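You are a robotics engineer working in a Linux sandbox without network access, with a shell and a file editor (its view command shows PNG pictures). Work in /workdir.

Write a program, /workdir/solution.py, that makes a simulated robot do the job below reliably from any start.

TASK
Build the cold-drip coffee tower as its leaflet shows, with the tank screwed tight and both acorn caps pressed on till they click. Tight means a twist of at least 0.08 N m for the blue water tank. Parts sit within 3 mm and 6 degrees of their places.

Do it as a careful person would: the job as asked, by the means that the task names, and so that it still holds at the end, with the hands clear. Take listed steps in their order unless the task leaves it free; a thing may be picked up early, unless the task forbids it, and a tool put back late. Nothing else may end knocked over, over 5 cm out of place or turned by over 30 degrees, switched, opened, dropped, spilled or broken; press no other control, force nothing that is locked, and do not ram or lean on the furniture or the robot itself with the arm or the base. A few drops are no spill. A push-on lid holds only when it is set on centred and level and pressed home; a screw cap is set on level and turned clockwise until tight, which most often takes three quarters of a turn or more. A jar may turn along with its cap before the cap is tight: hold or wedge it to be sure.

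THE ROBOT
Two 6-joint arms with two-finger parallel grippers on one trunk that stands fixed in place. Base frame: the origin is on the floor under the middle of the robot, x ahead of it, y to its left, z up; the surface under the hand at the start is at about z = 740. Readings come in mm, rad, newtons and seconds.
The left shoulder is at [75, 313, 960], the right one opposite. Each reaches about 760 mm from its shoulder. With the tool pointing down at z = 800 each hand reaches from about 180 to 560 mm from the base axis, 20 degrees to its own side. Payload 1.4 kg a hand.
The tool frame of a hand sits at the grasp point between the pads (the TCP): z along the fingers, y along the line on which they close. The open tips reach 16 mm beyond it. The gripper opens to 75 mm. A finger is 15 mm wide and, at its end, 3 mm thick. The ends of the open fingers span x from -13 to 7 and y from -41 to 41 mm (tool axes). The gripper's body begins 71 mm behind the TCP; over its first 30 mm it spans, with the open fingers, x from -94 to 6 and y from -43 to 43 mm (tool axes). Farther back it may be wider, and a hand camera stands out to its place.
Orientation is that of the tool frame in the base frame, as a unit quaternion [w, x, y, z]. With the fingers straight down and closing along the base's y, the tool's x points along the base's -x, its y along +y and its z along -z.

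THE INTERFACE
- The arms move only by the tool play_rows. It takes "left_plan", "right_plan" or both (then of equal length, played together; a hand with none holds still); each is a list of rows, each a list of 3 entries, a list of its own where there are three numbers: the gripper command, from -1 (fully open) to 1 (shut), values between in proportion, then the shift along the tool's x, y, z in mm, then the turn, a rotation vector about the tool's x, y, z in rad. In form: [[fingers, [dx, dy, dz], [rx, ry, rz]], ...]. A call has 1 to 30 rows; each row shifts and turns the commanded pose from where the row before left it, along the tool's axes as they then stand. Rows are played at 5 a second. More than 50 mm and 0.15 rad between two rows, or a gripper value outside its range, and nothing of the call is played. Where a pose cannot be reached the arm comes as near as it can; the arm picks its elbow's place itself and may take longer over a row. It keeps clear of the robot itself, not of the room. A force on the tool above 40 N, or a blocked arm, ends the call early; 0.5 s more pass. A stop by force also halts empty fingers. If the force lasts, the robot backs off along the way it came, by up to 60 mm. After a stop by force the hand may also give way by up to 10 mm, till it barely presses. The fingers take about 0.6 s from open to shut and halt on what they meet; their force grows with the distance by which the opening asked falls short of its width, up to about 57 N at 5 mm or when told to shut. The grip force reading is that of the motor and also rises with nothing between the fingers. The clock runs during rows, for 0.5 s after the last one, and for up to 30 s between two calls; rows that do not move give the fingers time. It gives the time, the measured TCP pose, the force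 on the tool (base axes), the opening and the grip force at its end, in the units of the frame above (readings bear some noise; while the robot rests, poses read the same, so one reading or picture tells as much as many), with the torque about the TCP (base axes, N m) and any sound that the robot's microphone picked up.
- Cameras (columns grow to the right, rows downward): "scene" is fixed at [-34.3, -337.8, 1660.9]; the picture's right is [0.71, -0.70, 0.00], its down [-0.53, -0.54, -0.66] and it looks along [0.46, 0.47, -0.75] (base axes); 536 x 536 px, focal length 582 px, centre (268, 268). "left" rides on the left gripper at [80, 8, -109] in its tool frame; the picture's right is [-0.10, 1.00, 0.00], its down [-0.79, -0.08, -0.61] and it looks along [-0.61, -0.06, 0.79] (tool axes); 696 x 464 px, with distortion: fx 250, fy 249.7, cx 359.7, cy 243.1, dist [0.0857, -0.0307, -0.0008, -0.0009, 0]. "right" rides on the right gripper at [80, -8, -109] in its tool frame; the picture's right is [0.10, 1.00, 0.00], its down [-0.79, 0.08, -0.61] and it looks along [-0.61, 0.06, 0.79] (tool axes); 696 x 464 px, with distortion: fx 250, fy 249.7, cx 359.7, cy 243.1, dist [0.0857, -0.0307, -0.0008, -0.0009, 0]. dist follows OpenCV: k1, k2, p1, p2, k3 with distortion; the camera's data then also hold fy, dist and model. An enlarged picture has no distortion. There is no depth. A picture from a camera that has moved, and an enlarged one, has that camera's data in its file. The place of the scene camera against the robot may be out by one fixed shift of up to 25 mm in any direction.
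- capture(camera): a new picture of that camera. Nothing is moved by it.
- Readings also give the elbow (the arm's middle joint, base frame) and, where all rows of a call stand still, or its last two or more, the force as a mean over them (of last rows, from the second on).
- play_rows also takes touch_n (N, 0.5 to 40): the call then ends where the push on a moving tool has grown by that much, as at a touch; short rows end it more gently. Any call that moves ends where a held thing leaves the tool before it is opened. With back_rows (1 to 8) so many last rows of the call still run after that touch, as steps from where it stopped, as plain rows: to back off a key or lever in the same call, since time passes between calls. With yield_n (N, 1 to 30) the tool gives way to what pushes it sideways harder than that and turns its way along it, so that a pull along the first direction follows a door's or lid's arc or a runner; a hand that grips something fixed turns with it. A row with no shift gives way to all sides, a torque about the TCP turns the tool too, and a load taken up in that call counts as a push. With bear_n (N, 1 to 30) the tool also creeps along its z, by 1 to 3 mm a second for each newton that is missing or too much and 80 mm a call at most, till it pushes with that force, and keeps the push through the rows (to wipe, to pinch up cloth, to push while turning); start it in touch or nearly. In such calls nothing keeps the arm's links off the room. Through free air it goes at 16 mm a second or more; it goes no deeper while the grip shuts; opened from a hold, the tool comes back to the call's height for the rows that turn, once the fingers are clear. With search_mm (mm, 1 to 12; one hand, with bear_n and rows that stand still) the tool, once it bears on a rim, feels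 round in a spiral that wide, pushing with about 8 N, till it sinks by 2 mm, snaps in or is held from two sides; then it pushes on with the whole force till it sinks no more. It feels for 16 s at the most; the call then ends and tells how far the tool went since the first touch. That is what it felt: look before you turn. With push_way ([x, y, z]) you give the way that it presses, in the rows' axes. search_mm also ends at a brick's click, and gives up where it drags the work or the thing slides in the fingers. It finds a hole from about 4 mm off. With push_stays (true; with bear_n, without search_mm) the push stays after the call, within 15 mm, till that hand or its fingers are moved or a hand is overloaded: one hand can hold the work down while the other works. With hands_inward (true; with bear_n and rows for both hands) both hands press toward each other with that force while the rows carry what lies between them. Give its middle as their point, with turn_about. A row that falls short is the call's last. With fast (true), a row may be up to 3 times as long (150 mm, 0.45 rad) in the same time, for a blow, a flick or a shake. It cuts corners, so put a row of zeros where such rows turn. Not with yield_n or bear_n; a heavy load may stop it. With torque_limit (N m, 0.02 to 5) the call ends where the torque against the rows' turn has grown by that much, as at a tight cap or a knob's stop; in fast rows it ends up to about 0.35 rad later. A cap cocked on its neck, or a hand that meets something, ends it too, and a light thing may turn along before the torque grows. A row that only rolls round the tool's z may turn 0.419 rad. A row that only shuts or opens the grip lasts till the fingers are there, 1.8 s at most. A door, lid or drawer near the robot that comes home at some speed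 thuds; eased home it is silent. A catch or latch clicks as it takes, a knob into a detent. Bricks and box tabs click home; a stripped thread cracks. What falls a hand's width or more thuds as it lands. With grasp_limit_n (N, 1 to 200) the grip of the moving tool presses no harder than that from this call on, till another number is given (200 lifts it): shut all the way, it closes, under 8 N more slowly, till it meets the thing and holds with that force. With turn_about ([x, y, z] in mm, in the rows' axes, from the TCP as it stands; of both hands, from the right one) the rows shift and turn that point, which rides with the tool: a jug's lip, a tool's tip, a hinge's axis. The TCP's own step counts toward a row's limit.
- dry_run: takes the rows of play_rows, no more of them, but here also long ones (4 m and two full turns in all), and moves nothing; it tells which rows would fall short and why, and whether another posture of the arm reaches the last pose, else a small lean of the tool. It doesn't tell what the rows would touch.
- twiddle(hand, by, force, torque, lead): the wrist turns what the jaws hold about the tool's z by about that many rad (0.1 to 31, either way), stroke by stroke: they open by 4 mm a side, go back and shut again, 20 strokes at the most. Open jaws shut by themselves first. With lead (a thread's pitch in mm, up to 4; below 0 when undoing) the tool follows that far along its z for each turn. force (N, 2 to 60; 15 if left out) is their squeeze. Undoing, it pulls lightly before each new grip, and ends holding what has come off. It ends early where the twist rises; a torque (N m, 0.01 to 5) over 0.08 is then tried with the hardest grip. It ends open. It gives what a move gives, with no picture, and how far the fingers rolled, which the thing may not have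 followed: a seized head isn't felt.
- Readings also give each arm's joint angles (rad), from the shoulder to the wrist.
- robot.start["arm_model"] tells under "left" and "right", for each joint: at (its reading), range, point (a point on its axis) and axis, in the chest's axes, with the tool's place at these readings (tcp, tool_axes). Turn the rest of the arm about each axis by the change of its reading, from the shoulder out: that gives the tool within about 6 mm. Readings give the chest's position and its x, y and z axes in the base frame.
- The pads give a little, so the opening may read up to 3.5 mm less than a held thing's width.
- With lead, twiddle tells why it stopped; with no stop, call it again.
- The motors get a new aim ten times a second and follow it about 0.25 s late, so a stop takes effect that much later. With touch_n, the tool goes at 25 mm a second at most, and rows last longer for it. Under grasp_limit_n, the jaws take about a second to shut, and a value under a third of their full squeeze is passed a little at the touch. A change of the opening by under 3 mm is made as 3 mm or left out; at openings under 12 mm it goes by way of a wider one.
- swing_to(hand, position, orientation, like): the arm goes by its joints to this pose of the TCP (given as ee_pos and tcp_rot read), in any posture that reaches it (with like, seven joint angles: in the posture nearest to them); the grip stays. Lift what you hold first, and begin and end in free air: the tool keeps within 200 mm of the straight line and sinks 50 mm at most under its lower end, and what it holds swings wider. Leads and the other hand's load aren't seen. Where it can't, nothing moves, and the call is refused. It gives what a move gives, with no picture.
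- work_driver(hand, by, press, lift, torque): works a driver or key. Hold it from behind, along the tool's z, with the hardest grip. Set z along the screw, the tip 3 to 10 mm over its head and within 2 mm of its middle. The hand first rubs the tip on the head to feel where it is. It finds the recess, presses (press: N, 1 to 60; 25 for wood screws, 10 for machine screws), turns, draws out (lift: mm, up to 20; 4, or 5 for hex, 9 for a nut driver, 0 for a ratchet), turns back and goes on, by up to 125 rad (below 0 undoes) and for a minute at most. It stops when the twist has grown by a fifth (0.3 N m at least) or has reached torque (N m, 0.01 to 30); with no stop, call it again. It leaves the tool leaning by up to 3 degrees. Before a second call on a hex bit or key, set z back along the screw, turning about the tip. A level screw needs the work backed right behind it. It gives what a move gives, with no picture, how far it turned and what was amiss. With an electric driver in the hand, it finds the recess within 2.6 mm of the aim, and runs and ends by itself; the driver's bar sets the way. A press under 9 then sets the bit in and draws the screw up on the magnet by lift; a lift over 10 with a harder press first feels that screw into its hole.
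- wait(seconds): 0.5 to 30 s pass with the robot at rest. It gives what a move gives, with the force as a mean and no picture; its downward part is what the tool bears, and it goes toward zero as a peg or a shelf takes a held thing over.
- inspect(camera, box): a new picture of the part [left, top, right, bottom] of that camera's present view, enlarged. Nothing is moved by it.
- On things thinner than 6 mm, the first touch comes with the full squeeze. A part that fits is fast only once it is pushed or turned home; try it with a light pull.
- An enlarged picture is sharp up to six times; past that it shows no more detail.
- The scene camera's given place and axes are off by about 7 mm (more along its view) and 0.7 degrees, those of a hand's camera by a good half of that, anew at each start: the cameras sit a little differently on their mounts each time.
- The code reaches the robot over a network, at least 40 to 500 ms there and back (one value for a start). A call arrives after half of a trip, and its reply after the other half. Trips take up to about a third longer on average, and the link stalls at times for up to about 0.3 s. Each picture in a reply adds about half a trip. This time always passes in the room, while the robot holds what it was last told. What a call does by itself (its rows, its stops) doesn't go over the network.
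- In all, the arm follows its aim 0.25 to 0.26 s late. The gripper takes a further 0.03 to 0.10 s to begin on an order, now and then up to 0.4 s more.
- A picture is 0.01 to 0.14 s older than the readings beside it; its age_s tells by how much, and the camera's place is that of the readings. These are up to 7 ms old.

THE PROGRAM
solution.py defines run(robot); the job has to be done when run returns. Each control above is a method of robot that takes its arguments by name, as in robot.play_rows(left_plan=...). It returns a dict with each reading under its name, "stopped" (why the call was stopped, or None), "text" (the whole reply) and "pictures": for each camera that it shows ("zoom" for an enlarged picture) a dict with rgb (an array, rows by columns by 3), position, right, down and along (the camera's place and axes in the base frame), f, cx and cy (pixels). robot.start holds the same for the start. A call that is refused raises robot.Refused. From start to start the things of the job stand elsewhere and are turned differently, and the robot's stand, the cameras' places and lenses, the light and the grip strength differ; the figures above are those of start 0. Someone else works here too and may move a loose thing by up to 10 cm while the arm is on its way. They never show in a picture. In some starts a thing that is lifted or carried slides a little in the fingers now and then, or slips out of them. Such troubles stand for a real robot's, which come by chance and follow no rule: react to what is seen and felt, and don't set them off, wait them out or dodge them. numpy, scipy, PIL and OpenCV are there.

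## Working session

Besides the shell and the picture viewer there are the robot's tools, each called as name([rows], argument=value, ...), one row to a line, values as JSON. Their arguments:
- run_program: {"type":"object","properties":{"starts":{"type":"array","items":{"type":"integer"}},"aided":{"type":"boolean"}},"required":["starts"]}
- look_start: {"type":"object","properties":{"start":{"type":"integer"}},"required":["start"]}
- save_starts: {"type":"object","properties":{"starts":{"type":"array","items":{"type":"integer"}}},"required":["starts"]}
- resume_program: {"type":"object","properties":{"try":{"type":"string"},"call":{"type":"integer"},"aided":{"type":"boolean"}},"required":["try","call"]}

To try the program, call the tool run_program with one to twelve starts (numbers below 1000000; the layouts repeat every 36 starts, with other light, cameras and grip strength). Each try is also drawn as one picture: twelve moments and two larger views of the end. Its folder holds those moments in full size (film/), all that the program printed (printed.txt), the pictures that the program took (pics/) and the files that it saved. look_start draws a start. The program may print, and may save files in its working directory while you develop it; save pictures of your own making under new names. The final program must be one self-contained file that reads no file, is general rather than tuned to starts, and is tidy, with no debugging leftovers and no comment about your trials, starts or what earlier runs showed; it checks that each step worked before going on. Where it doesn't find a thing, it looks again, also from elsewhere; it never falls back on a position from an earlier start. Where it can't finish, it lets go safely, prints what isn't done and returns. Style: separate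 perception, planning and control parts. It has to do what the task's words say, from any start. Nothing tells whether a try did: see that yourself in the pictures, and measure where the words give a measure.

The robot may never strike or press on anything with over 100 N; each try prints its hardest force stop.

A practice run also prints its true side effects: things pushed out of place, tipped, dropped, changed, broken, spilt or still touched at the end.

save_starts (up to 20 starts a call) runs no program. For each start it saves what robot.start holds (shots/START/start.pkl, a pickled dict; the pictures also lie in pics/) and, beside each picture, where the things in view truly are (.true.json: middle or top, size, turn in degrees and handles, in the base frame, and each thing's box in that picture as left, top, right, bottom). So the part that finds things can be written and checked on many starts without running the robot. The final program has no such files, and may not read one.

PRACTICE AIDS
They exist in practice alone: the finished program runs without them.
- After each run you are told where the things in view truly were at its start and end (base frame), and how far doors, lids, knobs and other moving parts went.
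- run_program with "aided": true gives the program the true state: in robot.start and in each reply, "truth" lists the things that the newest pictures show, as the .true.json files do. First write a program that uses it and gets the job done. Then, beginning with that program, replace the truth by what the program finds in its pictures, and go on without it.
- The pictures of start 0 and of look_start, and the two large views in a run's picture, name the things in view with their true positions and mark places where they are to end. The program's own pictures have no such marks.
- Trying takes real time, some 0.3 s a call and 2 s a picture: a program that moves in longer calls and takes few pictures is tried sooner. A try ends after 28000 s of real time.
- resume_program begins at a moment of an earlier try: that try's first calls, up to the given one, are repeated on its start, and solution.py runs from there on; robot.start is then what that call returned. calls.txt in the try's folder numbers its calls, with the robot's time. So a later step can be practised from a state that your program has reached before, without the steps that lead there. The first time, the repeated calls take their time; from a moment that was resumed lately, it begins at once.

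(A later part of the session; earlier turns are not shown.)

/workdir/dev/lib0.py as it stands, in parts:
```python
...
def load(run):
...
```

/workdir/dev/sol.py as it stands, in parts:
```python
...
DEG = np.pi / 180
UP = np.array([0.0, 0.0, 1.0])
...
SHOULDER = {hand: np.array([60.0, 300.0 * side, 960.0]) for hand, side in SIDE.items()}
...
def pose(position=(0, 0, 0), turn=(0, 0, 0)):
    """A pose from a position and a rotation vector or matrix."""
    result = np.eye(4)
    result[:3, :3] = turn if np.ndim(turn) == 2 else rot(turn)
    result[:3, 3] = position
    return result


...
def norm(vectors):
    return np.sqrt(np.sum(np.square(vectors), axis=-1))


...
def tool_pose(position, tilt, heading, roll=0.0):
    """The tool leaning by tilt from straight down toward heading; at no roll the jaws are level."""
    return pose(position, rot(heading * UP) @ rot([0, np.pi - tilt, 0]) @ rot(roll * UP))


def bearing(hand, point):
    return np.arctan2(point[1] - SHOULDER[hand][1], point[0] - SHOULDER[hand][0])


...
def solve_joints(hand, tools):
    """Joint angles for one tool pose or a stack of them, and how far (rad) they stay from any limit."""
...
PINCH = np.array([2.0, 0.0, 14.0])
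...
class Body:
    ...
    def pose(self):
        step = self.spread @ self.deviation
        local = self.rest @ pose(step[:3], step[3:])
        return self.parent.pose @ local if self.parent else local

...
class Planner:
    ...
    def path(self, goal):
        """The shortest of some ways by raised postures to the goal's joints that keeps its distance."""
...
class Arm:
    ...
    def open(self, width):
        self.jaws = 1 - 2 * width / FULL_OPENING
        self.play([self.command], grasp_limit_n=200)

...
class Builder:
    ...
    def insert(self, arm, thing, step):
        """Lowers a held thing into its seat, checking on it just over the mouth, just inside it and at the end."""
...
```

```bash
cd /workdir && cat dev/harness.py; echo -------; cat dev/t1.py; echo ------; cat build.py; echo -----; cat dev/ed.py; echo ----; cat dev/t12.py | head -60
```

```text
# appended to the program in development
import sys, os, pickle, time, traceback
sys.path.insert(0, '/workdir/dev')
import lib0
cv2.setNumThreads(1)
np.set_printoptions(precision=1, suppress=True, linewidth=220)
DEV = dict(n=0, calls=0, t=0.0)
class Rec(lib0.Rec):
    def _put(s, name, kw, r):
        DEV['calls'] += name != 'start'; DEV['t'] = r.get('time_s', DEV['t'])
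        if r.get('truth'): DEV['truth'] = r['truth']
        extra = [l for l in r.get('text', '').split('\n') if l and not l.startswith(('left', 'right', 'chest', 'time', 'head'))]
        if name not in ('inspect', 'start', 'capture') and (extra or r.get('stopped')): print('   TEXT', DEV['calls'], r.get('stopped'), extra)
        super()._put(name, kw, r)
def overlay(view, outlines):
    im = np.ascontiguousarray(view.image[..., ::-1])
    for o in outlines:
        if o.view is view:
            for a, k in zip(o.project()[0], o.matches()):
                if np.all(np.abs(a) < 5000): cv2.circle(im, (int(a[0]*16), int(a[1]*16)), 14, (0,255,0) if k else (0,0,255), -1, cv2.LINE_AA, 4)
    return im[::-1, ::-1]
def six(T): return np.r_[T[:3, 3], rotvec(T) / DEG]
def dump(obj, name):
    import types
    mod = sys.modules.setdefault('sol', types.ModuleType('sol'))
    for k, v in list(globals().items()):
        if isinstance(v, type) and v.__module__ in (__name__, 'sol'): v.__module__ = 'sol'; setattr(mod, k, v)
    class P(pickle.Pickler):
        def persistent_id(s, o):
            if isinstance(o, (Lathe, Plate)): return next((k for k, v in SHAPES.items() if v is o), None)
    with open(name, 'wb') as f: P(f).dump(obj)
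def undump(name):
    class U(pickle.Unpickler):
        def persistent_load(s, k): return SHAPES[k]
        def find_class(s, m, n): return globals()[n] if m == 'sol' else super().find_class(m, n)
    return U(open(name, 'rb')).load()
def wrap(cls, name):
    def deco(f):
        old = getattr(cls, name); setattr(cls, name, lambda *a, **k: f(old, *a, **k))
    return deco
@wrap(Eyes, 'close_up')
def _(old, self, *a, **k):
    v = old(self, *a, **k); DEV.setdefault('views', []).append((v, DEV['calls'])); return v
@wrap(Eyes, 'look')
def _(old, self, hands, points, groups, *a, **k):
    DEV['n'] += 1; DEV['views'] = []; t = time.process_time(); thing = groups[-1][-1]; before = thing.pose
    dump((self.scene, hands, points, groups), 'L/%03d.pkl' % DEV['n'])
    fit = old(self, hands, points, groups, *a, **k)
    line = '  look %d c%d t%.0f cpu%.1f %s sup %.2f moved %s' % (DEV['n'], DEV['calls'], DEV['t'], time.process_time() - t, thing.name[:7], fit.support(thing), np.r_[thing.position - before[:3, 3], rotvec(thing.pose @ inverse(before)) / DEG])
    if len(groups) > 1:
        line += ' tower ' + ' '.join('%d' % (100 * fit.support(b)) for b in groups[0])
        if DEV.get('step'): line += ' off seat %s tilt %.1f' % (thing.position - self.scene.seat(*DEV['step'])[0][:3, 3], tilt_of(thing.pose) / DEG)
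    line += ' hand ' + ' '.join('%.1f' % norm(h.deviation) for h in hands)
    print(line)
    cv2.imwrite('L/%03d.jpg' % DEV['n'], np.hstack([cv2.resize(overlay(v, fit.outlines), (696, 464)) for v, _ in DEV['views']]))
    pickle.dump([(c, v.nominal_focal, v.centre) for v, c in DEV['views']], open('L/%03d.views' % DEV['n'], 'wb'))
    return fit
@wrap(Arm, 'steer')
def _(old, self, tool, point, *a, **k):
    c = DEV['calls']; r = old(self, tool, point, *a, **k)
    print('   steer', DEV['calls'] - c, r, apply(self.hand.pose, point) - apply(tool, point), 'rot', rotvec(self.hand.pose @ inverse(tool)) / DEG); return r
@wrap(Arm, 'lower')
def _(old, self, tool, point, *a, **k):
    c = DEV['calls']; DEV['trail'] = []; r = old(self, tool, point, *a, **k)
    print('   lower', DEV['calls'] - c, r, ' '.join('%.1f,%.1f,%.1f' % tuple(-m) for m in DEV['trail'] + [self.miss(tool, point)]), 'rot', rotvec(self.hand.pose @ inverse(tool)) / DEG); return r
@wrap(Arm, 'correction')
def _(old, self, shift, point, tool):
    DEV.setdefault('trail', []).append(self.miss(tool, point)); return old(self, shift, point, tool)
@wrap(Builder, 'stroke')
def _(old, self, arm, tool, foot, span, near, idle):
    DEV['tw'] = []; i = np.median(idle[-20:] or [0.1]); r = old(self, arm, tool, foot, span, near, idle)
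    print('   twists c%d span %.0f idle %.0f' % (DEV['calls'], span / DEG, 100 * i), *DEV['tw'], r, *self.sounds); return r
@wrap(Arm, 'twist')
def _(old, self):
    r = old(self); s, b = (truth('square'), truth('base')) if 'truth' in DEV else (None, None)
    DEV['tw'].append('%.0f' % (100 * r) + ('/%d' % ((s['yaw'] - b['yaw'] + 90) % 180 - 90) if s and b else '')); return r
@wrap(Builder, 'build')
def _(old, self, step):
    DEV['step'] = step; print('STEP', step)
    try: r = old(self, step)
    except Exception: fail(); raise
    checkpoint(self, STEPS.index(step)); return r
@wrap(Builder, 'survey')
def _(old, self):
    try: r = old(self)
    except Exception: fail(); raise
    checkpoint(self, 'survey'); return r
@wrap(Builder, 'press_home')
def _(old, self, arm, *a, **k):
    DEV['trail'] = []; r = old(self, arm, *a, **k)
    print('   press', bool(self.sounds), 3 * len(DEV['trail']), 'N', self.sounds, ' '.join('%.1f,%.1f,%.1f' % tuple(-m) for m in DEV['trail'][1:])); return r
@wrap(Arm, 'call')
def _(old, self, *a, **k):
    self.robot.tag = dict(h=self.hand.name, before=self.command, where=[f.name for f in traceback.extract_stack()[-14:] if f.name not in ('_', '<lambda>')]); return old(self, *a, **k)
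@wrap(Arm, 'shut')
def _(old, self, *a, **k):
    p = self.hand.pose; r = old(self, *a, **k); T = self.hand.pose
    print('   shut', self.hand.name, self.hand.opening, 'tilt %.0f head %.0f' % (np.arccos(-T[2,2]) / DEG, np.arctan2(T[1,2], T[0,2]) / DEG), 'hand moved', six(inverse(p) @ T)); return r
def begin(robot, state=None):
    sys.stdout = open('out.txt', 'w', buffering=1); os.makedirs('L', exist_ok=True)
    robot = Rec(robot); B = Builder(robot)
    if state:
        scene, arms, B.left_by, B.taken_at = undump(state); B.hands = scene.hands; B.scene = B.eyes.scene = scene
        for n, arm in B.arms.items():
            arm.hand, arm.hands = B.hands[n], list(B.hands.values()); arm.command, arm.jaws, arm.in_step = arms[n]
    return B
def checkpoint(B, name):
    dump((B.scene, {n: (a.command, a.jaws, a.in_step) for n, a in B.arms.items()}, B.left_by, B.taken_at), 'L/state_%s.pkl' % name); print('CHECKPOINT', name, 'call', DEV['calls'], 't', DEV['t'], 'cpu %.0f' % time.process_time(), 'rss', __import__('resource').getrusage(0).ru_maxrss // 1024, time.strftime('%H:%M'))
def fail():
    e = sys.exc_info()[1]; print('FAIL', repr(e), [(f.name, f.lineno) for f in traceback.extract_tb(e.__traceback__) if f.name not in ('_', '<lambda>')])
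def begin_at(robot, run, look, call, hand='left', jaws=1.0):
    robot.start['pictures'] = {h: robot.capture(camera=h)['pictures'][h] for h in HANDS}
    B = begin(robot); L = lib0.load('/workdir/runs/' + run)
    scene = undump('/workdir/runs/%s/L/%03d.pkl' % (run, look))[0]; B.hands = scene.hands; B.scene = B.eyes.scene = scene
    for n, arm in B.arms.items():
        arm.hand, arm.hands = B.hands[n], list(B.hands.values()); arm.hand.read(robot.start)
        arm.command = next((e['tag']['before'] for e in L[call + 1:] if e['name'] != 'inspect' and e['tag']['h'] == n), arm.hand.joints)
    B.arms[hand].jaws = jaws
    return B
def truth(name): return next((t for t in DEV['truth'] if name in t['name']), None)
-------
_run = run
def run(robot):
    real = sys.stdout; sys.stdout = open('out.txt', 'w', buffering=1); os.makedirs('L', exist_ok=True)
    robot = Rec(robot); _run(robot)
    print(*[l[:110] for l in open('out.txt').read().split('\n') if l.startswith(('Trying', 'Stopped', 'Not done', 'The tower'))][-4:], sep='\n', file=real)
------
import glob,sys
src=''.join(open(f).read() for f in sorted(glob.glob('/workdir/src/*.py')))
H=open('/workdir/dev/harness.py').read()
open('/workdir/dev/sol.py','w').write(src)
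if len(sys.argv)>1:
    open('/workdir/solution.py','w').write(src+('' if sys.argv[1]=='final' else '\n\n'+H+open(sys.argv[1]).read()))
-----
def sub(f,a,b):
    import glob
    f=glob.glob('/workdir/src/'+f+'*')[0] if '/' not in f else f
    s=open(f).read();assert s.count(a)==1,(f,a,s.count(a));open(f,'w').write(s.replace(a,b))
def redef(f,head,new):
    """replace the def/class that starts with head (with its indentation)"""
    import glob,re
    f=glob.glob('/workdir/src/'+f+'*')[0] if '/' not in f else f
    L=open(f).read().split('\n');I=[i for i,l in enumerate(L) if l.startswith(head)];assert len(I)==1,(f,head,I)
    i=I[0];ind=len(head)-len(head.lstrip());j=i+1
    while j<len(L) and (not L[j].strip() or len(L[j])-len(L[j].lstrip())>ind): j+=1
    while not L[j-1].strip(): j-=1
    if not new:
        while j<len(L)-1 and not L[j].strip(): j+=1
    open(f,'w').write('\n'.join(L[:i]+(new.strip('\n').split('\n') if new else [])+L[j:]))
----
def job():
    import fcntl
    with open('/workdir/dev/variants.txt', 'r+') as f:
        fcntl.flock(f, fcntl.LOCK_EX); lines = f.read().split('\n'); f.seek(0); f.truncate(); f.write('\n'.join(lines[1:]))
    return lines[0]
BEDS = {'52': ('053_start52', 123, 876), '54': ('053_start54', 132, 970)}
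class Boom(Exception): pass
def run(robot):
    real = sys.stdout; code = job(); bed = BEDS[os.getcwd().split('start')[-1]]; B = begin_at(robot, *bed); S = B.scene; arm = B.arms['left']
    DEV['truth'] = robot.start['truth']; step = DEV['step'] = ('tank', 0); tank = S.tower[step]; rng = np.random.default_rng(2)
    st = dict(i=-1, T=DEV['truth'], off=np.zeros(3), free=False)
    def say(*a): print(*a); print(*a, file=real)
    def rim(): return np.array(truth('valve')['centre']) + st['off']
    def chk(label):
        A, C = ({t['name']: t for t in T if 'post' not in t['name'] and 'cap' not in t['name'] and not (st['free'] and 'valve' in t['name'])} for T in (st['T'], DEV['truth'])); st['T'] = DEV['truth']
        j = max(abs((A[k]['yaw'] - C[k]['yaw'] + 180) % 360 - 180) for k in A if k in C), max(norm(np.subtract(A[k]['centre'], C[k]['centre'])) for k in A if k in C)
        print('G', st['i'], label, apply(inverse(arm.hand.pose), rim()), '%d/%d' % j, arm.hand.opening, *['%d,%d,%d/%d/%d' % (*truth(n)['centre'], truth(n)['yaw'], truth(n)['tilt']) for n in ('valve', 'base') if truth(n)])
        if j[0] > 9 or j[1] > 15 or B.sounds:
            say('JOLT', st['i'], label, '%d/%d' % j, *B.sounds)
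            if j[1] > 15 or B.sounds: raise Boom
    def look():
        h = -B.look_at_tower(arm, tank, step)[2]; st['off'] = tank.position + 60.7 * UP - truth('valve')['centre']; return h
    def head(): return bearing('left', rim()) - 10 * DEG
    def target(tilt=35, below=20, dh=0, fwd=0): return tool_pose(rim() - below * UP + fwd * rot((head() + dh * DEG) * UP)[:, 0], tilt * DEG, head() + dh * DEG) @ pose(-PINCH)
    def cycles(n, turn=15, harsh=0.7, squeeze=15, soft=0, **g):
        for i in range(n):
            st['i'] = i; tool = target(**g); arm.steer(tool, PINCH, 1.0, 2.0, tries=2); chk('steer'); soft and arm.shut(soft); arm.shut(squeeze); chk('shut')
            if not arm.grips(56.1): say('NO GRIP', i); raise Boom
            a = rng.uniform(0, 7); d = np.array([5 * np.cos(a), 5 * np.sin(a), rng.uniform(-6, 1)]) * harsh
            goal = shifted(turned(tool, -rng.uniform(0, turn) * DEG * UP, rim()), d)
            arm.follow([arm.command + arm.hand.joints_for(goal)[0] - arm.hand.joints_for(tool)[0]], 36); chk('move'); env['gentle'](soft) if soft else arm.open(75); chk('open')
        say('NONE in', n)
    def transfer(between=None, release=lambda: arm.open(75), **g):
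        t0 = next(t for t in lib0.load('/workdir/runs/' + bed[0])[0]['r']['truth'] if 'valve' in t['name']); st['free'] = True
        if g: arm.steer(target(**g), PINCH, 1.0, 2.0, tries=2); arm.shut(15)
        chk('take'); top = apply(inverse(arm.hand.pose), truth('valve')['centre'] + 65 * UP); arm.slide(shifted(arm.hand.pose, 42 * UP)); chk('lift'); arm.slide(shifted(arm.hand.pose, (-80, 20, 3)))
        if between: between(); B.sounds.clear(); st['T'] = DEV['truth']
        def goal(h, k=0):
            v = truth('valve'); c = np.array(v['centre']); turn = wrapped((t0['yaw'] - v['yaw']) * DEG, np.pi / 2) + k * np.pi / 2
            return shifted(turned(arm.hand.pose, turn * UP + (v['tilt'] > 1) * np.cross(unit(apply(arm.hand.pose, top) - c), UP), c), t0['centre'] - c + h * UP)
        tool = max((goal(60, k) for k in range(4)), key=lambda T: arm.hand.joints_for(T)[1])
        S.forget(tank); S.forget(S.tower[('valve', 0)]); B.rest(B.arms['right'])
        arm.slide(shifted(tool, (-40, 0, 170)), 30); arm.slide(tool, 30)
        for attempt in range(4):
            for h in (45, 36, 25, 10, 0)[2 * bool(attempt):]: arm.lower(goal(h), apply(inverse(arm.hand.pose), truth('valve')['centre']), t0['centre'][2] + 22); chk('lower')
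            if truth('valve')['centre'][2] < 776: break
            arm.slide(goal(30))
        arm.ease(); release(); chk('put'); st['free'] = False; say('put', truth('valve')['centre'], t0['centre'])
    exec(open('/workdir/dev/acts.py').read(), env := {**globals(), **locals()})
    try:
        if code.startswith('look()'): exec(code, env); return
        arm.nudge(rng.uniform(-1, 1, 3), PINCH, arm.hand.pose); arm.shut(4); arm.open(75); chk('first'); look()
        h0 = np.arctan2(arm.hand.pose[1, 2], arm.hand.pose[0, 2])
        arm.trace([turned(arm.hand.pose, a * UP, tank.position) for a in np.linspace(0, head() - h0, 10)], Arm.BRISK)
        exec(code, env)
    except Boom: pass
    except Exception as e: fail(); say('EXC', st['i'], str(e)[-130:])
```

```bash
cd /workdir && cat dev/mock.py; ls runs | tr '\n' ' ' | cut -c1-3000; df -h /workdir | tail -1
```

```text
import sys; sys.path.insert(0,'/workdir/dev')
from data import *
import sol,traceback,glob
class U(pickle.Unpickler):
    def persistent_load(s,k): return SHAPES[k]
def undump(f): return U(open(f,'rb')).load()
START=pickle.load(open('/workdir/shots/0/start.pkl','rb'))
rng=np.random.default_rng(0)
class Fake:
    Refused=RuntimeError
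    def __init__(s): s.start=START;s.T={h:lib0.readpose(START,h) for h in HANDS};s.w={h:75. for h in HANDS};s.t=0;s.worst=(99,)
    def reply(s):
        r=dict(stopped=None,text='',heard='snap')
        for h,T in s.T.items(): r[h+'_ee_pos']=T[:3,3];r[h+'_tcp_rot']=np.roll(Rotation.from_matrix(T[:3,:3]).as_quat(),1);r[h+'_width']=s.w[h];r[h+'_grip_force']=20;r[h+'_moment']=[0,0,0];r[h+'_wrist_force']=[0,0,0]
        return r
    def wait(s,**k): return s.reply()
    def play_rows(s,**k):
        for h in HANDS:
            for g,d,w in k.get(h+'_plan',[]):
                assert norm(np.array(d))<=50 and norm(np.array(w))<=0.15,'row too long'
                s.T[h]=s.T[h]@pose(d,w);s.t+=0.2
                assert solve_joints(h,s.T[h])[1]>0,'unreachable row'
                H=s.B.hands[h];p=apply(H.at(solve_joints(h,s.T[h])[0]).pose,PINCH)
                near=[PARTS[t.name].width for t in s.B.scene.things if t.name==s.name and norm((t.position-p)[:2])<8 and -5<(p-t.position)[2]<t.shape.height+5]
                s.w[h]=max([(1-g)*37.5]+near+[PARTS[t.name].width for t in s.B.scene.held_by(H)])
        s.t+=0.7;return s.reply()
class FakeFit:
    def support(s,*b): return 0.8
def look(self,hands,points,groups,*a,**k):
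    t=groups[-1][-1]
    if isinstance(t.parent,Hand): t.deviation=rng.normal(0,0.1,6)
    return FakeFit()
Eyes.look=look;Arm.FRICTION_LAG=np.zeros(6);Arm.STIFFNESS=Arm.STIFFNESS*1e3
def desc(T): return '%.0f/%+.0f'%(np.degrees(np.arccos(-T[2,2])),np.degrees(np.arctan2(T[1,2],T[0,2])))
def play(S,label,faults=0.0,verbose=True):
    R=Fake();B=R.B=Builder(R);B.scene=B.eyes.scene=S;B.hands=S.hands;S.tower={};S.found_tower();S.tray=S.fixtures[2][1];log=[];t0=time.time()
    for t in S.things: t.shape=SHAPES[t.name]
    for n,a in B.arms.items(): a.hand,a.hands=S.hands[n],list(S.hands.values());a.hand.read(START)
    pick=B.pick;draw=B.draw;build=B.build;n=[0]
    B.pick=lambda arm,thing,tool:(log.append(thing.name[:3]+arm.hand.name[0].upper()+desc(tool)),pick(arm,thing,tool))
    B.draw=lambda *a:(log.append('DRAW'),draw(*a))
    def b(step): R.name=step[0];build(step)
    B.build=b
    def twist(self):
        n[0]+=1
        if n[0]>30:
            t=S.tower['tank',0];t.settle(S.seat('tank',0)[0],np.zeros(6),t.parent)
        return 0.3*(n[0]>45)
    Arm.twist=twist
    FakeFit.support=lambda s,*b:0.8*(rng.random()>faults or not b[0] in S.tower.values())
    sw=Planner.swing if not hasattr(Planner,'sw') else Planner.sw;Planner.sw=sw;Planner.swing=lambda *a:(lambda r:(log.append('sw%.0f'%(r/DEG)),r)[1])(sw(*a))
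    try:
        B.assemble()
        print(label,'ok %.0fs cpu %.0f'%(R.t,time.time()-t0),' '.join(l for l in log if verbose or l[3]!='L'))
    except Exception as e: print(label,'FAIL',B.to_do[:1],repr(e),[f.name for f in traceback.extract_tb(e.__traceback__)][1:],' '.join(log[-3:]))
    B.withdraw()
if __name__=='__main__':
    for s in sys.argv[2:]: play(pickle.load(open(f'tmp/scene{s}.pkl','rb')),s,float(sys.argv[1]))
002_start0 003_start0 004_start0 004_start1 005_start1 006_start1 007_start1 008_start10 008_start11 008_start12 008_start13 008_start2 008_start3 008_start4 008_start5 008_start6 008_start7 008_start8 008_start9 009_start8 009_start9 010_start8 011_start1 011_start11 011_start8 011_start9 012_start2 012_start5 012_start8 012_start9 013_start2 013_start8 013_start9 014_start2 014_start8 014_start9 015_start10 015_start4 016_start0 016_start11 016_start13 016_start14 016_start17 016_start18 016_start3 016_start4 016_start6 016_start7 017_start13 018_start13 019_start13 020_start13 021_start13 022_start13 023_start0 023_start11 023_start13 023_start14 023_start17 023_start18 023_start3 023_start4 023_start6 023_start7 024_start13 025_start17 026_start17 027_start17 028_start17 029_start17 030_start17 031_start17 032_start17 033_start17 034_start17 035_start17 036_start11 037_start17 038_start17 039_start17 040_start17 041_start17 042_start17 043_start11 044_start11 045_start13 045_start14 045_start17 045_start7 046_start17 047_start17 048_start0 048_start11 048_start13 048_start14 048_start17 048_start4 048_start47 048_start53 048_start6 048_start7 049_start0 049_start11 049_start13 049_start14 049_start17 049_start7 050_start14 050_start17 050_start7 051_start1 051_start13 051_start14 051_start17 051_start2 051_start4 051_start5 051_start7 051_start8 051_start9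 052_start9 053_start36 053_start39 053_start42 053_start46 053_start48 053_start51 053_start52 053_start54 053_start55 053_start83 054_start52 055_start54 056_start54 057_start54 058_start54 059_start54 060_start54 061_start54 062_start54 063_start54 064_start54 065_start54 066_start54 067_start54 068_start0 068_start11 068_start13 068_start14 068_start17 068_start4 068_start52 068_start54 069_start54 070_start54 071_start54 072_start54 073_start54 074_start54 075_start54 076_start54 077_start54 078_start54 079_start54 080_start54 081_start54 082_start54 083_start54 084_start54 085_start54 086_start54 087_start54 088_start54 089_start54 090_start54 091_start54 092_start54 093_start54 094_start54 095_start54 096_start54 
/dev/vda        252G  7.1G   75G   9% /
```

```bash
cd /workdir && cat src/10_geometry.py | sed -n 1,200p; ls tmp | head -30; ls shots; cat dev/data.py | head -40
```

```text
"""Builds the cold-drip coffee tower with two soft arms and their hand cameras.

The file runs from the ground up: geometry, shapes, perception, planning, control, the job.
Lengths are in mm, angles in rad, forces in N; poses are 4 x 4 matrices in the base frame.
"""
import copy
import functools
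import itertools
from typing import NamedTuple

import cv2
import numpy as np
from scipy.linalg import block_diag
from scipy.sparse import coo_matrix
from scipy.sparse.csgraph import connected_components
from scipy.spatial import ConvexHull
from scipy.spatial.transform import Rotation

# ======================================================================================
# Geometry and kinematics
# ======================================================================================

DEG = np.pi / 180
UP = np.array([0.0, 0.0, 1.0])
LEVEL = np.array([1.0, 1.0, 0.0])
TABLE_Z = 740.0
HANDS = ("left", "right")
SIDE = {"left": 1, "right": -1}
OTHER = {"left": "right", "right": "left"}
SHOULDER = {hand: np.array([60.0, 300.0 * side, 960.0]) for hand, side in SIDE.items()}
SHOULDER_OUT, UPPER_ARM, FOREARM, FOREARM_RISE, WRIST_LINK = 20.0, 264.0, 245.0, 60.0, 74.05
FOREARM_SPAN, STRAIGHT_ELBOW = np.hypot(FOREARM, FOREARM_RISE), np.arctan2(FOREARM_RISE, FOREARM)
WRIST_TO_TCP = np.array([44.0, 0.0, 166.3])
TOOL_AXES = np.array([[0.0, 0.0, 1.0], [0.0, 1.0, 0.0], [-1.0, 0.0, 0.0]])
JOINT_LOW = np.array([-2.583, -1.535, 0.035, -1.535, 0.035, -2.059])
JOINT_HIGH = np.array([3.019, 2.059, 3.054, 1.535, 3.106, 2.059])
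FULL_OPENING = 75.0


def rot(vector):
    return cv2.Rodrigues(np.asarray(vector, float))[0]


def rotvec(matrix):
    return Rotation.from_matrix(matrix[:3, :3]).as_rotvec()


def pose(position=(0, 0, 0), turn=(0, 0, 0)):
    """A pose from a position and a rotation vector or matrix."""
    result = np.eye(4)
    result[:3, :3] = turn if np.ndim(turn) == 2 else rot(turn)
    result[:3, 3] = position
    return result


def inverse(frame):
    return pose(-frame[:3, 3] @ frame[:3, :3], frame[:3, :3].T)


def apply(frame, points):
    return np.asarray(points) @ frame[:3, :3].T + frame[:3, 3]


def shifted(frame, shift):
    return pose(frame[:3, 3] + shift, frame[:3, :3])


def turned(frame, turn, centre):
    """The frame turned by a rotation vector about a point, both in base axes."""
    return pose(centre, turn) @ shifted(frame, -np.asarray(centre))


def blend(first, last, share):
    step = inverse(first) @ last
    return first @ pose(step[:3, 3] * share, rotvec(step) * share)


def norm(vectors):
    return np.sqrt(np.sum(np.square(vectors), axis=-1))


def unit(vectors):
    return vectors / (norm(vectors)[..., None] + 1e-12)


def wrapped(angle, period=2 * np.pi):
    return (angle + period / 2) % period - period / 2


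def yaw_of(frame):
    return np.arctan2(frame[1, 0], frame[0, 0])


def tilt_of(frame):
    return np.arccos(np.clip(frame[2, 2], -1, 1))


def upright(frame):
    """The frame set upright by the shortest turn."""
    return turned(frame, unit(np.cross(frame[:3, 2], UP)) * tilt_of(frame), frame[:3, 3])


def adjoint(frame):
    """Maps a small shift and turn in the frame's own axes to a twist about the base origin."""
    result = np.zeros((6, 6))
    result[:3, :3] = result[3:, 3:] = frame[:3, :3]
    result[:3, 3:] = np.cross(frame[:3, 3], frame[:3, :3].T).T
    return result


def tool_pose(position, tilt, heading, roll=0.0):
    """The tool leaning by tilt from straight down toward heading; at no roll the jaws are level."""
    return pose(position, rot(heading * UP) @ rot([0, np.pi - tilt, 0]) @ rot(roll * UP))


def bearing(hand, point):
    return np.arctan2(point[1] - SHOULDER[hand][1], point[0] - SHOULDER[hand][0])


def chain(hand, joints):
    """The tool's pose, and a point and the axis of each of the six joints."""
    side = SIDE[hand]
    plane = rot(-side * joints[0] * UP)
    upper, fore, wrist = (plane @ rot([0, pitch, 0]) for pitch in np.cumsum(joints[1:4]) - np.pi / 2)
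    links = [SHOULDER[hand], plane[:, 0] * SHOULDER_OUT, upper[:, 0] * UPPER_ARM,
             fore @ [FOREARM, 0, FOREARM_RISE], wrist[:, 0] * WRIST_LINK, np.zeros(3)]
    points = np.cumsum(links, axis=0)
    tool = wrist @ rot(side * (joints[4] - np.pi / 2) * UP) @ rot([-side * joints[5], 0, 0]) @ TOOL_AXES
    axes = np.array([-side * UP, plane[:, 1], plane[:, 1], plane[:, 1], side * wrist[:, 2], -side * tool[:, 2]])
    return pose(points[5] + tool @ WRIST_TO_TCP, tool), points, axes


def forward(hand, joints):
    return chain(hand, joints)[0]


def solve_joints(hand, tools):
    """Joint angles for one tool pose or a stack of them, and how far (rad) they stay from any limit."""
    side = SIDE[hand]
    axes = tools[..., :3, :3]
    x, y, z = np.moveaxis(tools[..., :3, 3] - axes @ WRIST_TO_TCP - SHOULDER[hand], -1, 0)
    yaw = np.arctan2(y, x)
    axes = axes @ TOOL_AXES.T
    cos, sin = np.cos(yaw)[..., None], np.sin(yaw)[..., None]
    ahead = cos * axes[..., 0, :] + sin * axes[..., 1, :]
    across = cos * axes[..., 1, :] - sin * axes[..., 0, :]
    pitch = np.arctan2(-axes[..., 2, 0], ahead[..., 0]) + np.pi / 2
    out = np.hypot(x, y) - SHOULDER_OUT - WRIST_LINK * np.sin(pitch)
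    high = z - WRIST_LINK * np.cos(pitch)
    stretch = (out ** 2 + high ** 2 - UPPER_ARM ** 2 - FOREARM_SPAN ** 2) / (2 * UPPER_ARM * FOREARM_SPAN)
    bend = np.arccos(np.clip(stretch, -1, 1))
    shoulder = np.arctan2(out, high) - np.arctan2(np.sin(bend), UPPER_ARM / FOREARM_SPAN + np.cos(bend))
    elbow = bend + STRAIGHT_ELBOW
    joints = np.stack([-side * yaw, shoulder, elbow, pitch - shoulder - elbow,
                       np.pi / 2 + side * np.arcsin(np.clip(across[..., 0], -1, 1)),
                       side * np.arctan2(across[..., 2], across[..., 1])], axis=-1)
    room = np.minimum(joints - JOINT_LOW, JOINT_HIGH - joints).min(axis=-1)
    return joints, np.minimum(room, np.where(stretch < 1, bend / 4, 1 - stretch))


def travel(step):
    """About how far (mm) a change of the joint angles moves the hand's fastest point."""
    return norm(step * np.array([500, 450, 350, 250, 220, 200]))
a.png
a.txt
b.txt
counter
det10.pkl
det11.pkl
det12.pkl
det13.pkl
det2.pkl
det3.pkl
det4.pkl
det5.pkl
det6.pkl
det7.pkl
det8.pkl
det9.pkl
e.py
f18.py
leaf.png
m.png
m2.png
moves.pkl
o.py
o2.py
order_016_start0.pkl
order_016_start17.pkl
p1.py
p2.py
p3.py
p4.py
0
1
10
11
12
13
14
15
16
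17
18
19
2
3
4
5
6
7
8
9
import sys,os; sys.path.insert(0,'/workdir/dev')
os.environ['OPENBLAS_NUM_THREADS']='1'
from sol import *
import lib0,pickle,time
cv2.setNumThreads(1)
def pic(p): return dict(p,rgb=cv2.imread(p['file'])[...,::-1])
def survey_data(run):
    L=lib0.load(run);hands={h:Hand(h,L[0]['r']) for h in HANDS};wide=[];near=[];truth={}
    for e in L:
        for t in e['r'].get('truth',[]) or []: truth[(t['name'],*t['centre'])]=t
        if 'left_ee_pos' in e['r']:
            for h in hands.values(): h.read(e['r'])
        if e['name']=='inspect' and len(near)<20:
            p=pic(e['r']['pictures']['zoom'])
            if e['kw']['box'][0]==0: wide.append(View(p,copy.copy(hands[e['kw']['camera']])))
            else: near.append(View(p,wide[-1].hand))
    return hands,wide,near,list(truth.values())
def calibrated(s):
    run=f'runs/008_start{s}';_,wide,near,truth=survey_data(run);hands,P,X=pickle.load(open(run+'/cal.pkl','rb'))
    for a,b,p in zip(wide,near,P): a.hand=b.hand=p
    return hands,wide,near,truth,X
TRUE={'base':'tower base','carafe':'small carafe','funnel':'carafe funnel','collar':'brass collar','cup':'amber brew cup','filter':'stemmed filter','dish':'drip dish','valve':'drip valve','lid':'tank lid','tank':'blue water tank'}
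def draw(view,outlines,scale=1,crop=None):
    im=np.ascontiguousarray(view.image[...,::-1]);o=np.zeros(2);P=[(a.project()[0],a.matches()) for a in outlines if a.view is view]
    if crop and P:
        u=np.vstack([p for p,_ in P]);c=(u.min(0)+u.max(0))/2;scale=crop/(np.ptp(u,axis=0).max()*1.2+8);o=crop/2-scale*c
        im=cv2.warpAffine(im,np.c_[np.eye(2)*scale,o],(crop,crop),flags=cv2.INTER_CUBIC)
    for p,m in P:
        for a,k in zip(p*scale+o,m): cv2.circle(im,(int(a[0]*16),int(a[1]*16)),14,(0,255,0) if k else (0,0,255),-1,cv2.LINE_AA,4)
    return im
```

```bash
cd /workdir && python3 build.py && cat > tmp/sw.py <<'E'
import sys; sys.path.insert(0,'/workdir/dev')
from data import *
import json,glob
np.set_printoptions(precision=1,suppress=True,linewidth=200)
for s in range(20):
    T=None
    for f in glob.glob(f'shots/{s}/pics/*scene*.true.json')+glob.glob(f'shots/{s}/*scene*.true.json'):
        J=json.load(open(f)); J=J if isinstance(J,list) else J.get('things',J)
        T=next((t for t in J if 'base' in t['name']),None)
    if not T: print(s,'none');continue
    c=np.array(T['centre']);foot=np.r_[c[:2],740+12+108+86-21+37.5]
    line='%2d base %s yaw %.0f d %.0f b %.0f |'%(s,c[:2],T['yaw'],norm((c-SHOULDER['left'])[:2]),bearing('left',c)/DEG)
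    for tilt in (20,30,40,50,60,70,80,90):
        hs=np.arange(-120,121,2)
        def room(h,dz): return solve_joints('left',tool_pose(foot+(43+dz)*UP,tilt*DEG,bearing('left',c)+h*DEG)@pose(-PINCH))[1]
        ok=[h for h in hs if min(room(h,0),room(h,5))>0.08]; ok2=[h for h in hs if min(room(h,0),room(h,32))>0.08]
        line+=' %d:%d/%d'%(tilt,2*len(ok),2*len(ok2))
    print(line)
E
python3 tmp/sw.py
```

```text
 0 base [523. 222.] yaw -66 d 470 b -10 | 20:22/0 30:110/86 40:130/118 50:138/130 60:142/134 70:142/138 80:138/138 90:122/122
 1 base [503. 230.] yaw -105 d 448 b -9 | 20:74/0 30:122/102 40:134/122 50:142/134 60:142/138 70:142/138 80:138/138 90:118/118
 2 base [538. 176.] yaw -119 d 494 b -15 | 20:0/0 30:90/50 40:122/106 50:134/122 60:138/134 70:142/138 80:142/138 90:126/126
 3 base [563. 222.] yaw -119 d 509 b -9 | 20:0/0 30:62/0 40:110/90 50:126/118 60:134/130 70:138/138 80:142/138 90:126/126
 4 base [548. 220.] yaw -74 d 495 b -9 | 20:0/0 30:86/46 40:118/106 50:134/122 60:138/134 70:142/138 80:142/138 90:126/126
 5 base [552. 235.] yaw -78 d 496 b -8 | 20:0/0 30:86/42 40:118/102 50:130/122 60:138/134 70:142/138 80:142/138 90:126/126
 6 base [548. 207.] yaw -61 d 497 b -11 | 20:0/0 30:86/42 40:118/102 50:130/122 60:138/134 70:142/138 80:142/138 90:126/126
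 7 base [497. 172.] yaw -111 d 455 b -16 | 20:66/0 30:118/98 40:134/122 50:142/134 60:142/138 70:142/138 80:138/138 90:122/122
 8 base [494. 203.] yaw -108 d 445 b -13 | 20:82/0 30:122/102 40:138/126 50:142/134 60:142/138 70:142/138 80:138/138 90:118/118
 9 base [489. 217.] yaw -82 d 437 b -11 | 20:90/18 30:126/106 40:138/126 50:142/134 60:142/138 70:142/138 80:138/138 90:118/118
10 base [532. 225.] yaw -88 d 478 b -9 | 20:0/0 30:106/78 40:126/114 50:138/126 60:142/134 70:142/138 80:142/138 90:122/122
11 base [489. 236.] yaw -80 d 434 b -8 | 20:94/30 30:126/106 40:138/126 50:142/134 60:146/138 70:142/138 80:138/138 90:118/118
12 base [554. 170.] yaw -77 d 511 b -15 | 20:0/0 30:58/0 40:110/90 50:126/118 60:134/130 70:138/134 80:142/138 90:126/126
13 base [515. 208.] yaw -127 d 464 b -11 | 20:42/0 30:114/90 40:130/118 50:138/130 60:142/138 70:142/138 80:138/138 90:122/122
14 base [546. 242.] yaw -119 d 489 b -7 | 20:0/0 30:94/58 40:122/110 50:134/126 60:138/134 70:142/138 80:142/138 90:122/122
15 base [518. 222.] yaw -86 d 465 b -10 | 20:42/0 30:114/90 40:130/118 50:138/130 60:142/138 70:142/138 80:138/138 90:122/122
16 base [550. 194.] yaw -92 d 501 b -12 | 20:0/0 30:78/22 40:118/98 50:130/122 60:138/130 70:142/138 80:142/138 90:126/126
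17 base [552. 209.] yaw -73 d 500 b -10 | 20:0/0 30:78/26 40:118/98 50:130/122 60:138/130 70:142/138 80:142/138 90:126/126
18 base [563. 202.] yaw -118 d 512 b -11 | 20:0/0 30:54/0 40:106/90 50:126/114 60:134/130 70:138/134 80:142/138 90:126/126
19 base [558. 238.] yaw -72 d 502 b -7 | 20:0/0 30:74/18 40:114/98 50:130/122 60:138/130 70:142/138 80:142/138 90:126/126
```

```bash
cd /workdir && ls runs/053_start36 | head; for s in 36 39 42 51 55; do echo == $s; grep -A400 "STEP ('tank" runs/053_start$s/out.txt | grep -E "twists|shut" | tail -4 | cut -c1-260; done
```

```text
L
calls.txt
film
film.png
log.pkl
out.txt
pics
printed.txt
solution.py
== 36
   shut left 55.4 tilt 31 head 35 hand moved [ 0.5 -0.3  0.8 -0.2  0.1 -0.1]
   twists c1016 span 90 idle -6 -6/0 -3/0 -4/0 -8/0 -4/0 -2/0 -0/0 9/-1 7/-1 7/-2 13/-2 12/-5 True
   shut left 12.6 tilt 35 head -60 hand moved [ 0.1  0.2 -0.   0.1 -0.1 -0.1]
   shut left 13.3 tilt 34 head -7 hand moved [-0.1  0.1  0.   0.2 -0.  -0.1]
== 39
   shut left 55.1 tilt 43 head 41 hand moved [-0.3  0.5 -0.9 -0.2 -0.1  0.1]
   twists c1112 span 95 idle 12 26/-2 23/-3 19/-4 36/-8 42/-11 True
   shut left 12.8 tilt 40 head -60 hand moved [-0.2 -0.2  0.1  0.1 -0.   0.1]
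   shut left 13.3 tilt 39 head -11 hand moved [-0.1 -0.1 -0.1  0.   0.   0. ]
== 42
   shut left 55.3 tilt 38 head 33 hand moved [-0.2  0.   0.   0.1  0.  -0. ]
   twists c1012 span 85 idle 12 17/-1 28/-1 22/-2 25/-2 20/-4 20/-5 29/-9 45/-12 True
   shut left 12.6 tilt 40 head -60 hand moved [-0.8 -0.   0.3  0.  -0.4  0. ]
   shut left 13.3 tilt 39 head -13 hand moved [ 0.1 -0.2  0.   0.   0.   0.1]
== 51
   shut left 54.9 tilt 34 head 43 hand moved [ 1.1  1.6  2.  -0.5  0.2  0.3]
   twists c1032 span 100 idle 6 5/-1 9/-1 3/-1 2/-1 -2/-2 6/-4 4/-5 8/-7 25/-11 37/-14 True
   shut left 13.0 tilt 45 head -48 hand moved [ 0.5 -0.9 -0.3  0.1  0.2 -0. ]
   shut left 13.2 tilt 45 head -2 hand moved [-0.1  0.   0.1  0.1 -0.6  0.1]
== 55
   twists c1217 span 80 idle 5 20/-1 15/-2 21/-2 15/-7 27/-11 24/-16 True pop
   shut left 15.8 tilt 25 head -0 hand moved [ 0.7  0.9  1.9  0.1  0.3 -0. ]
   shut left 16.6 tilt 25 head -1 hand moved [ 0.2  0.2  0.2  0.1  0.  -0.1]
FAIL Setback('the left arm stopped: stopped in row 1 (left hand): the force on the tool passed its limit at 50 N (the readings are from after the stop); the commanded pose is now the measured one') [('build', 1960), ('come_back', 1953), ('shut', 1575), ('play'
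```

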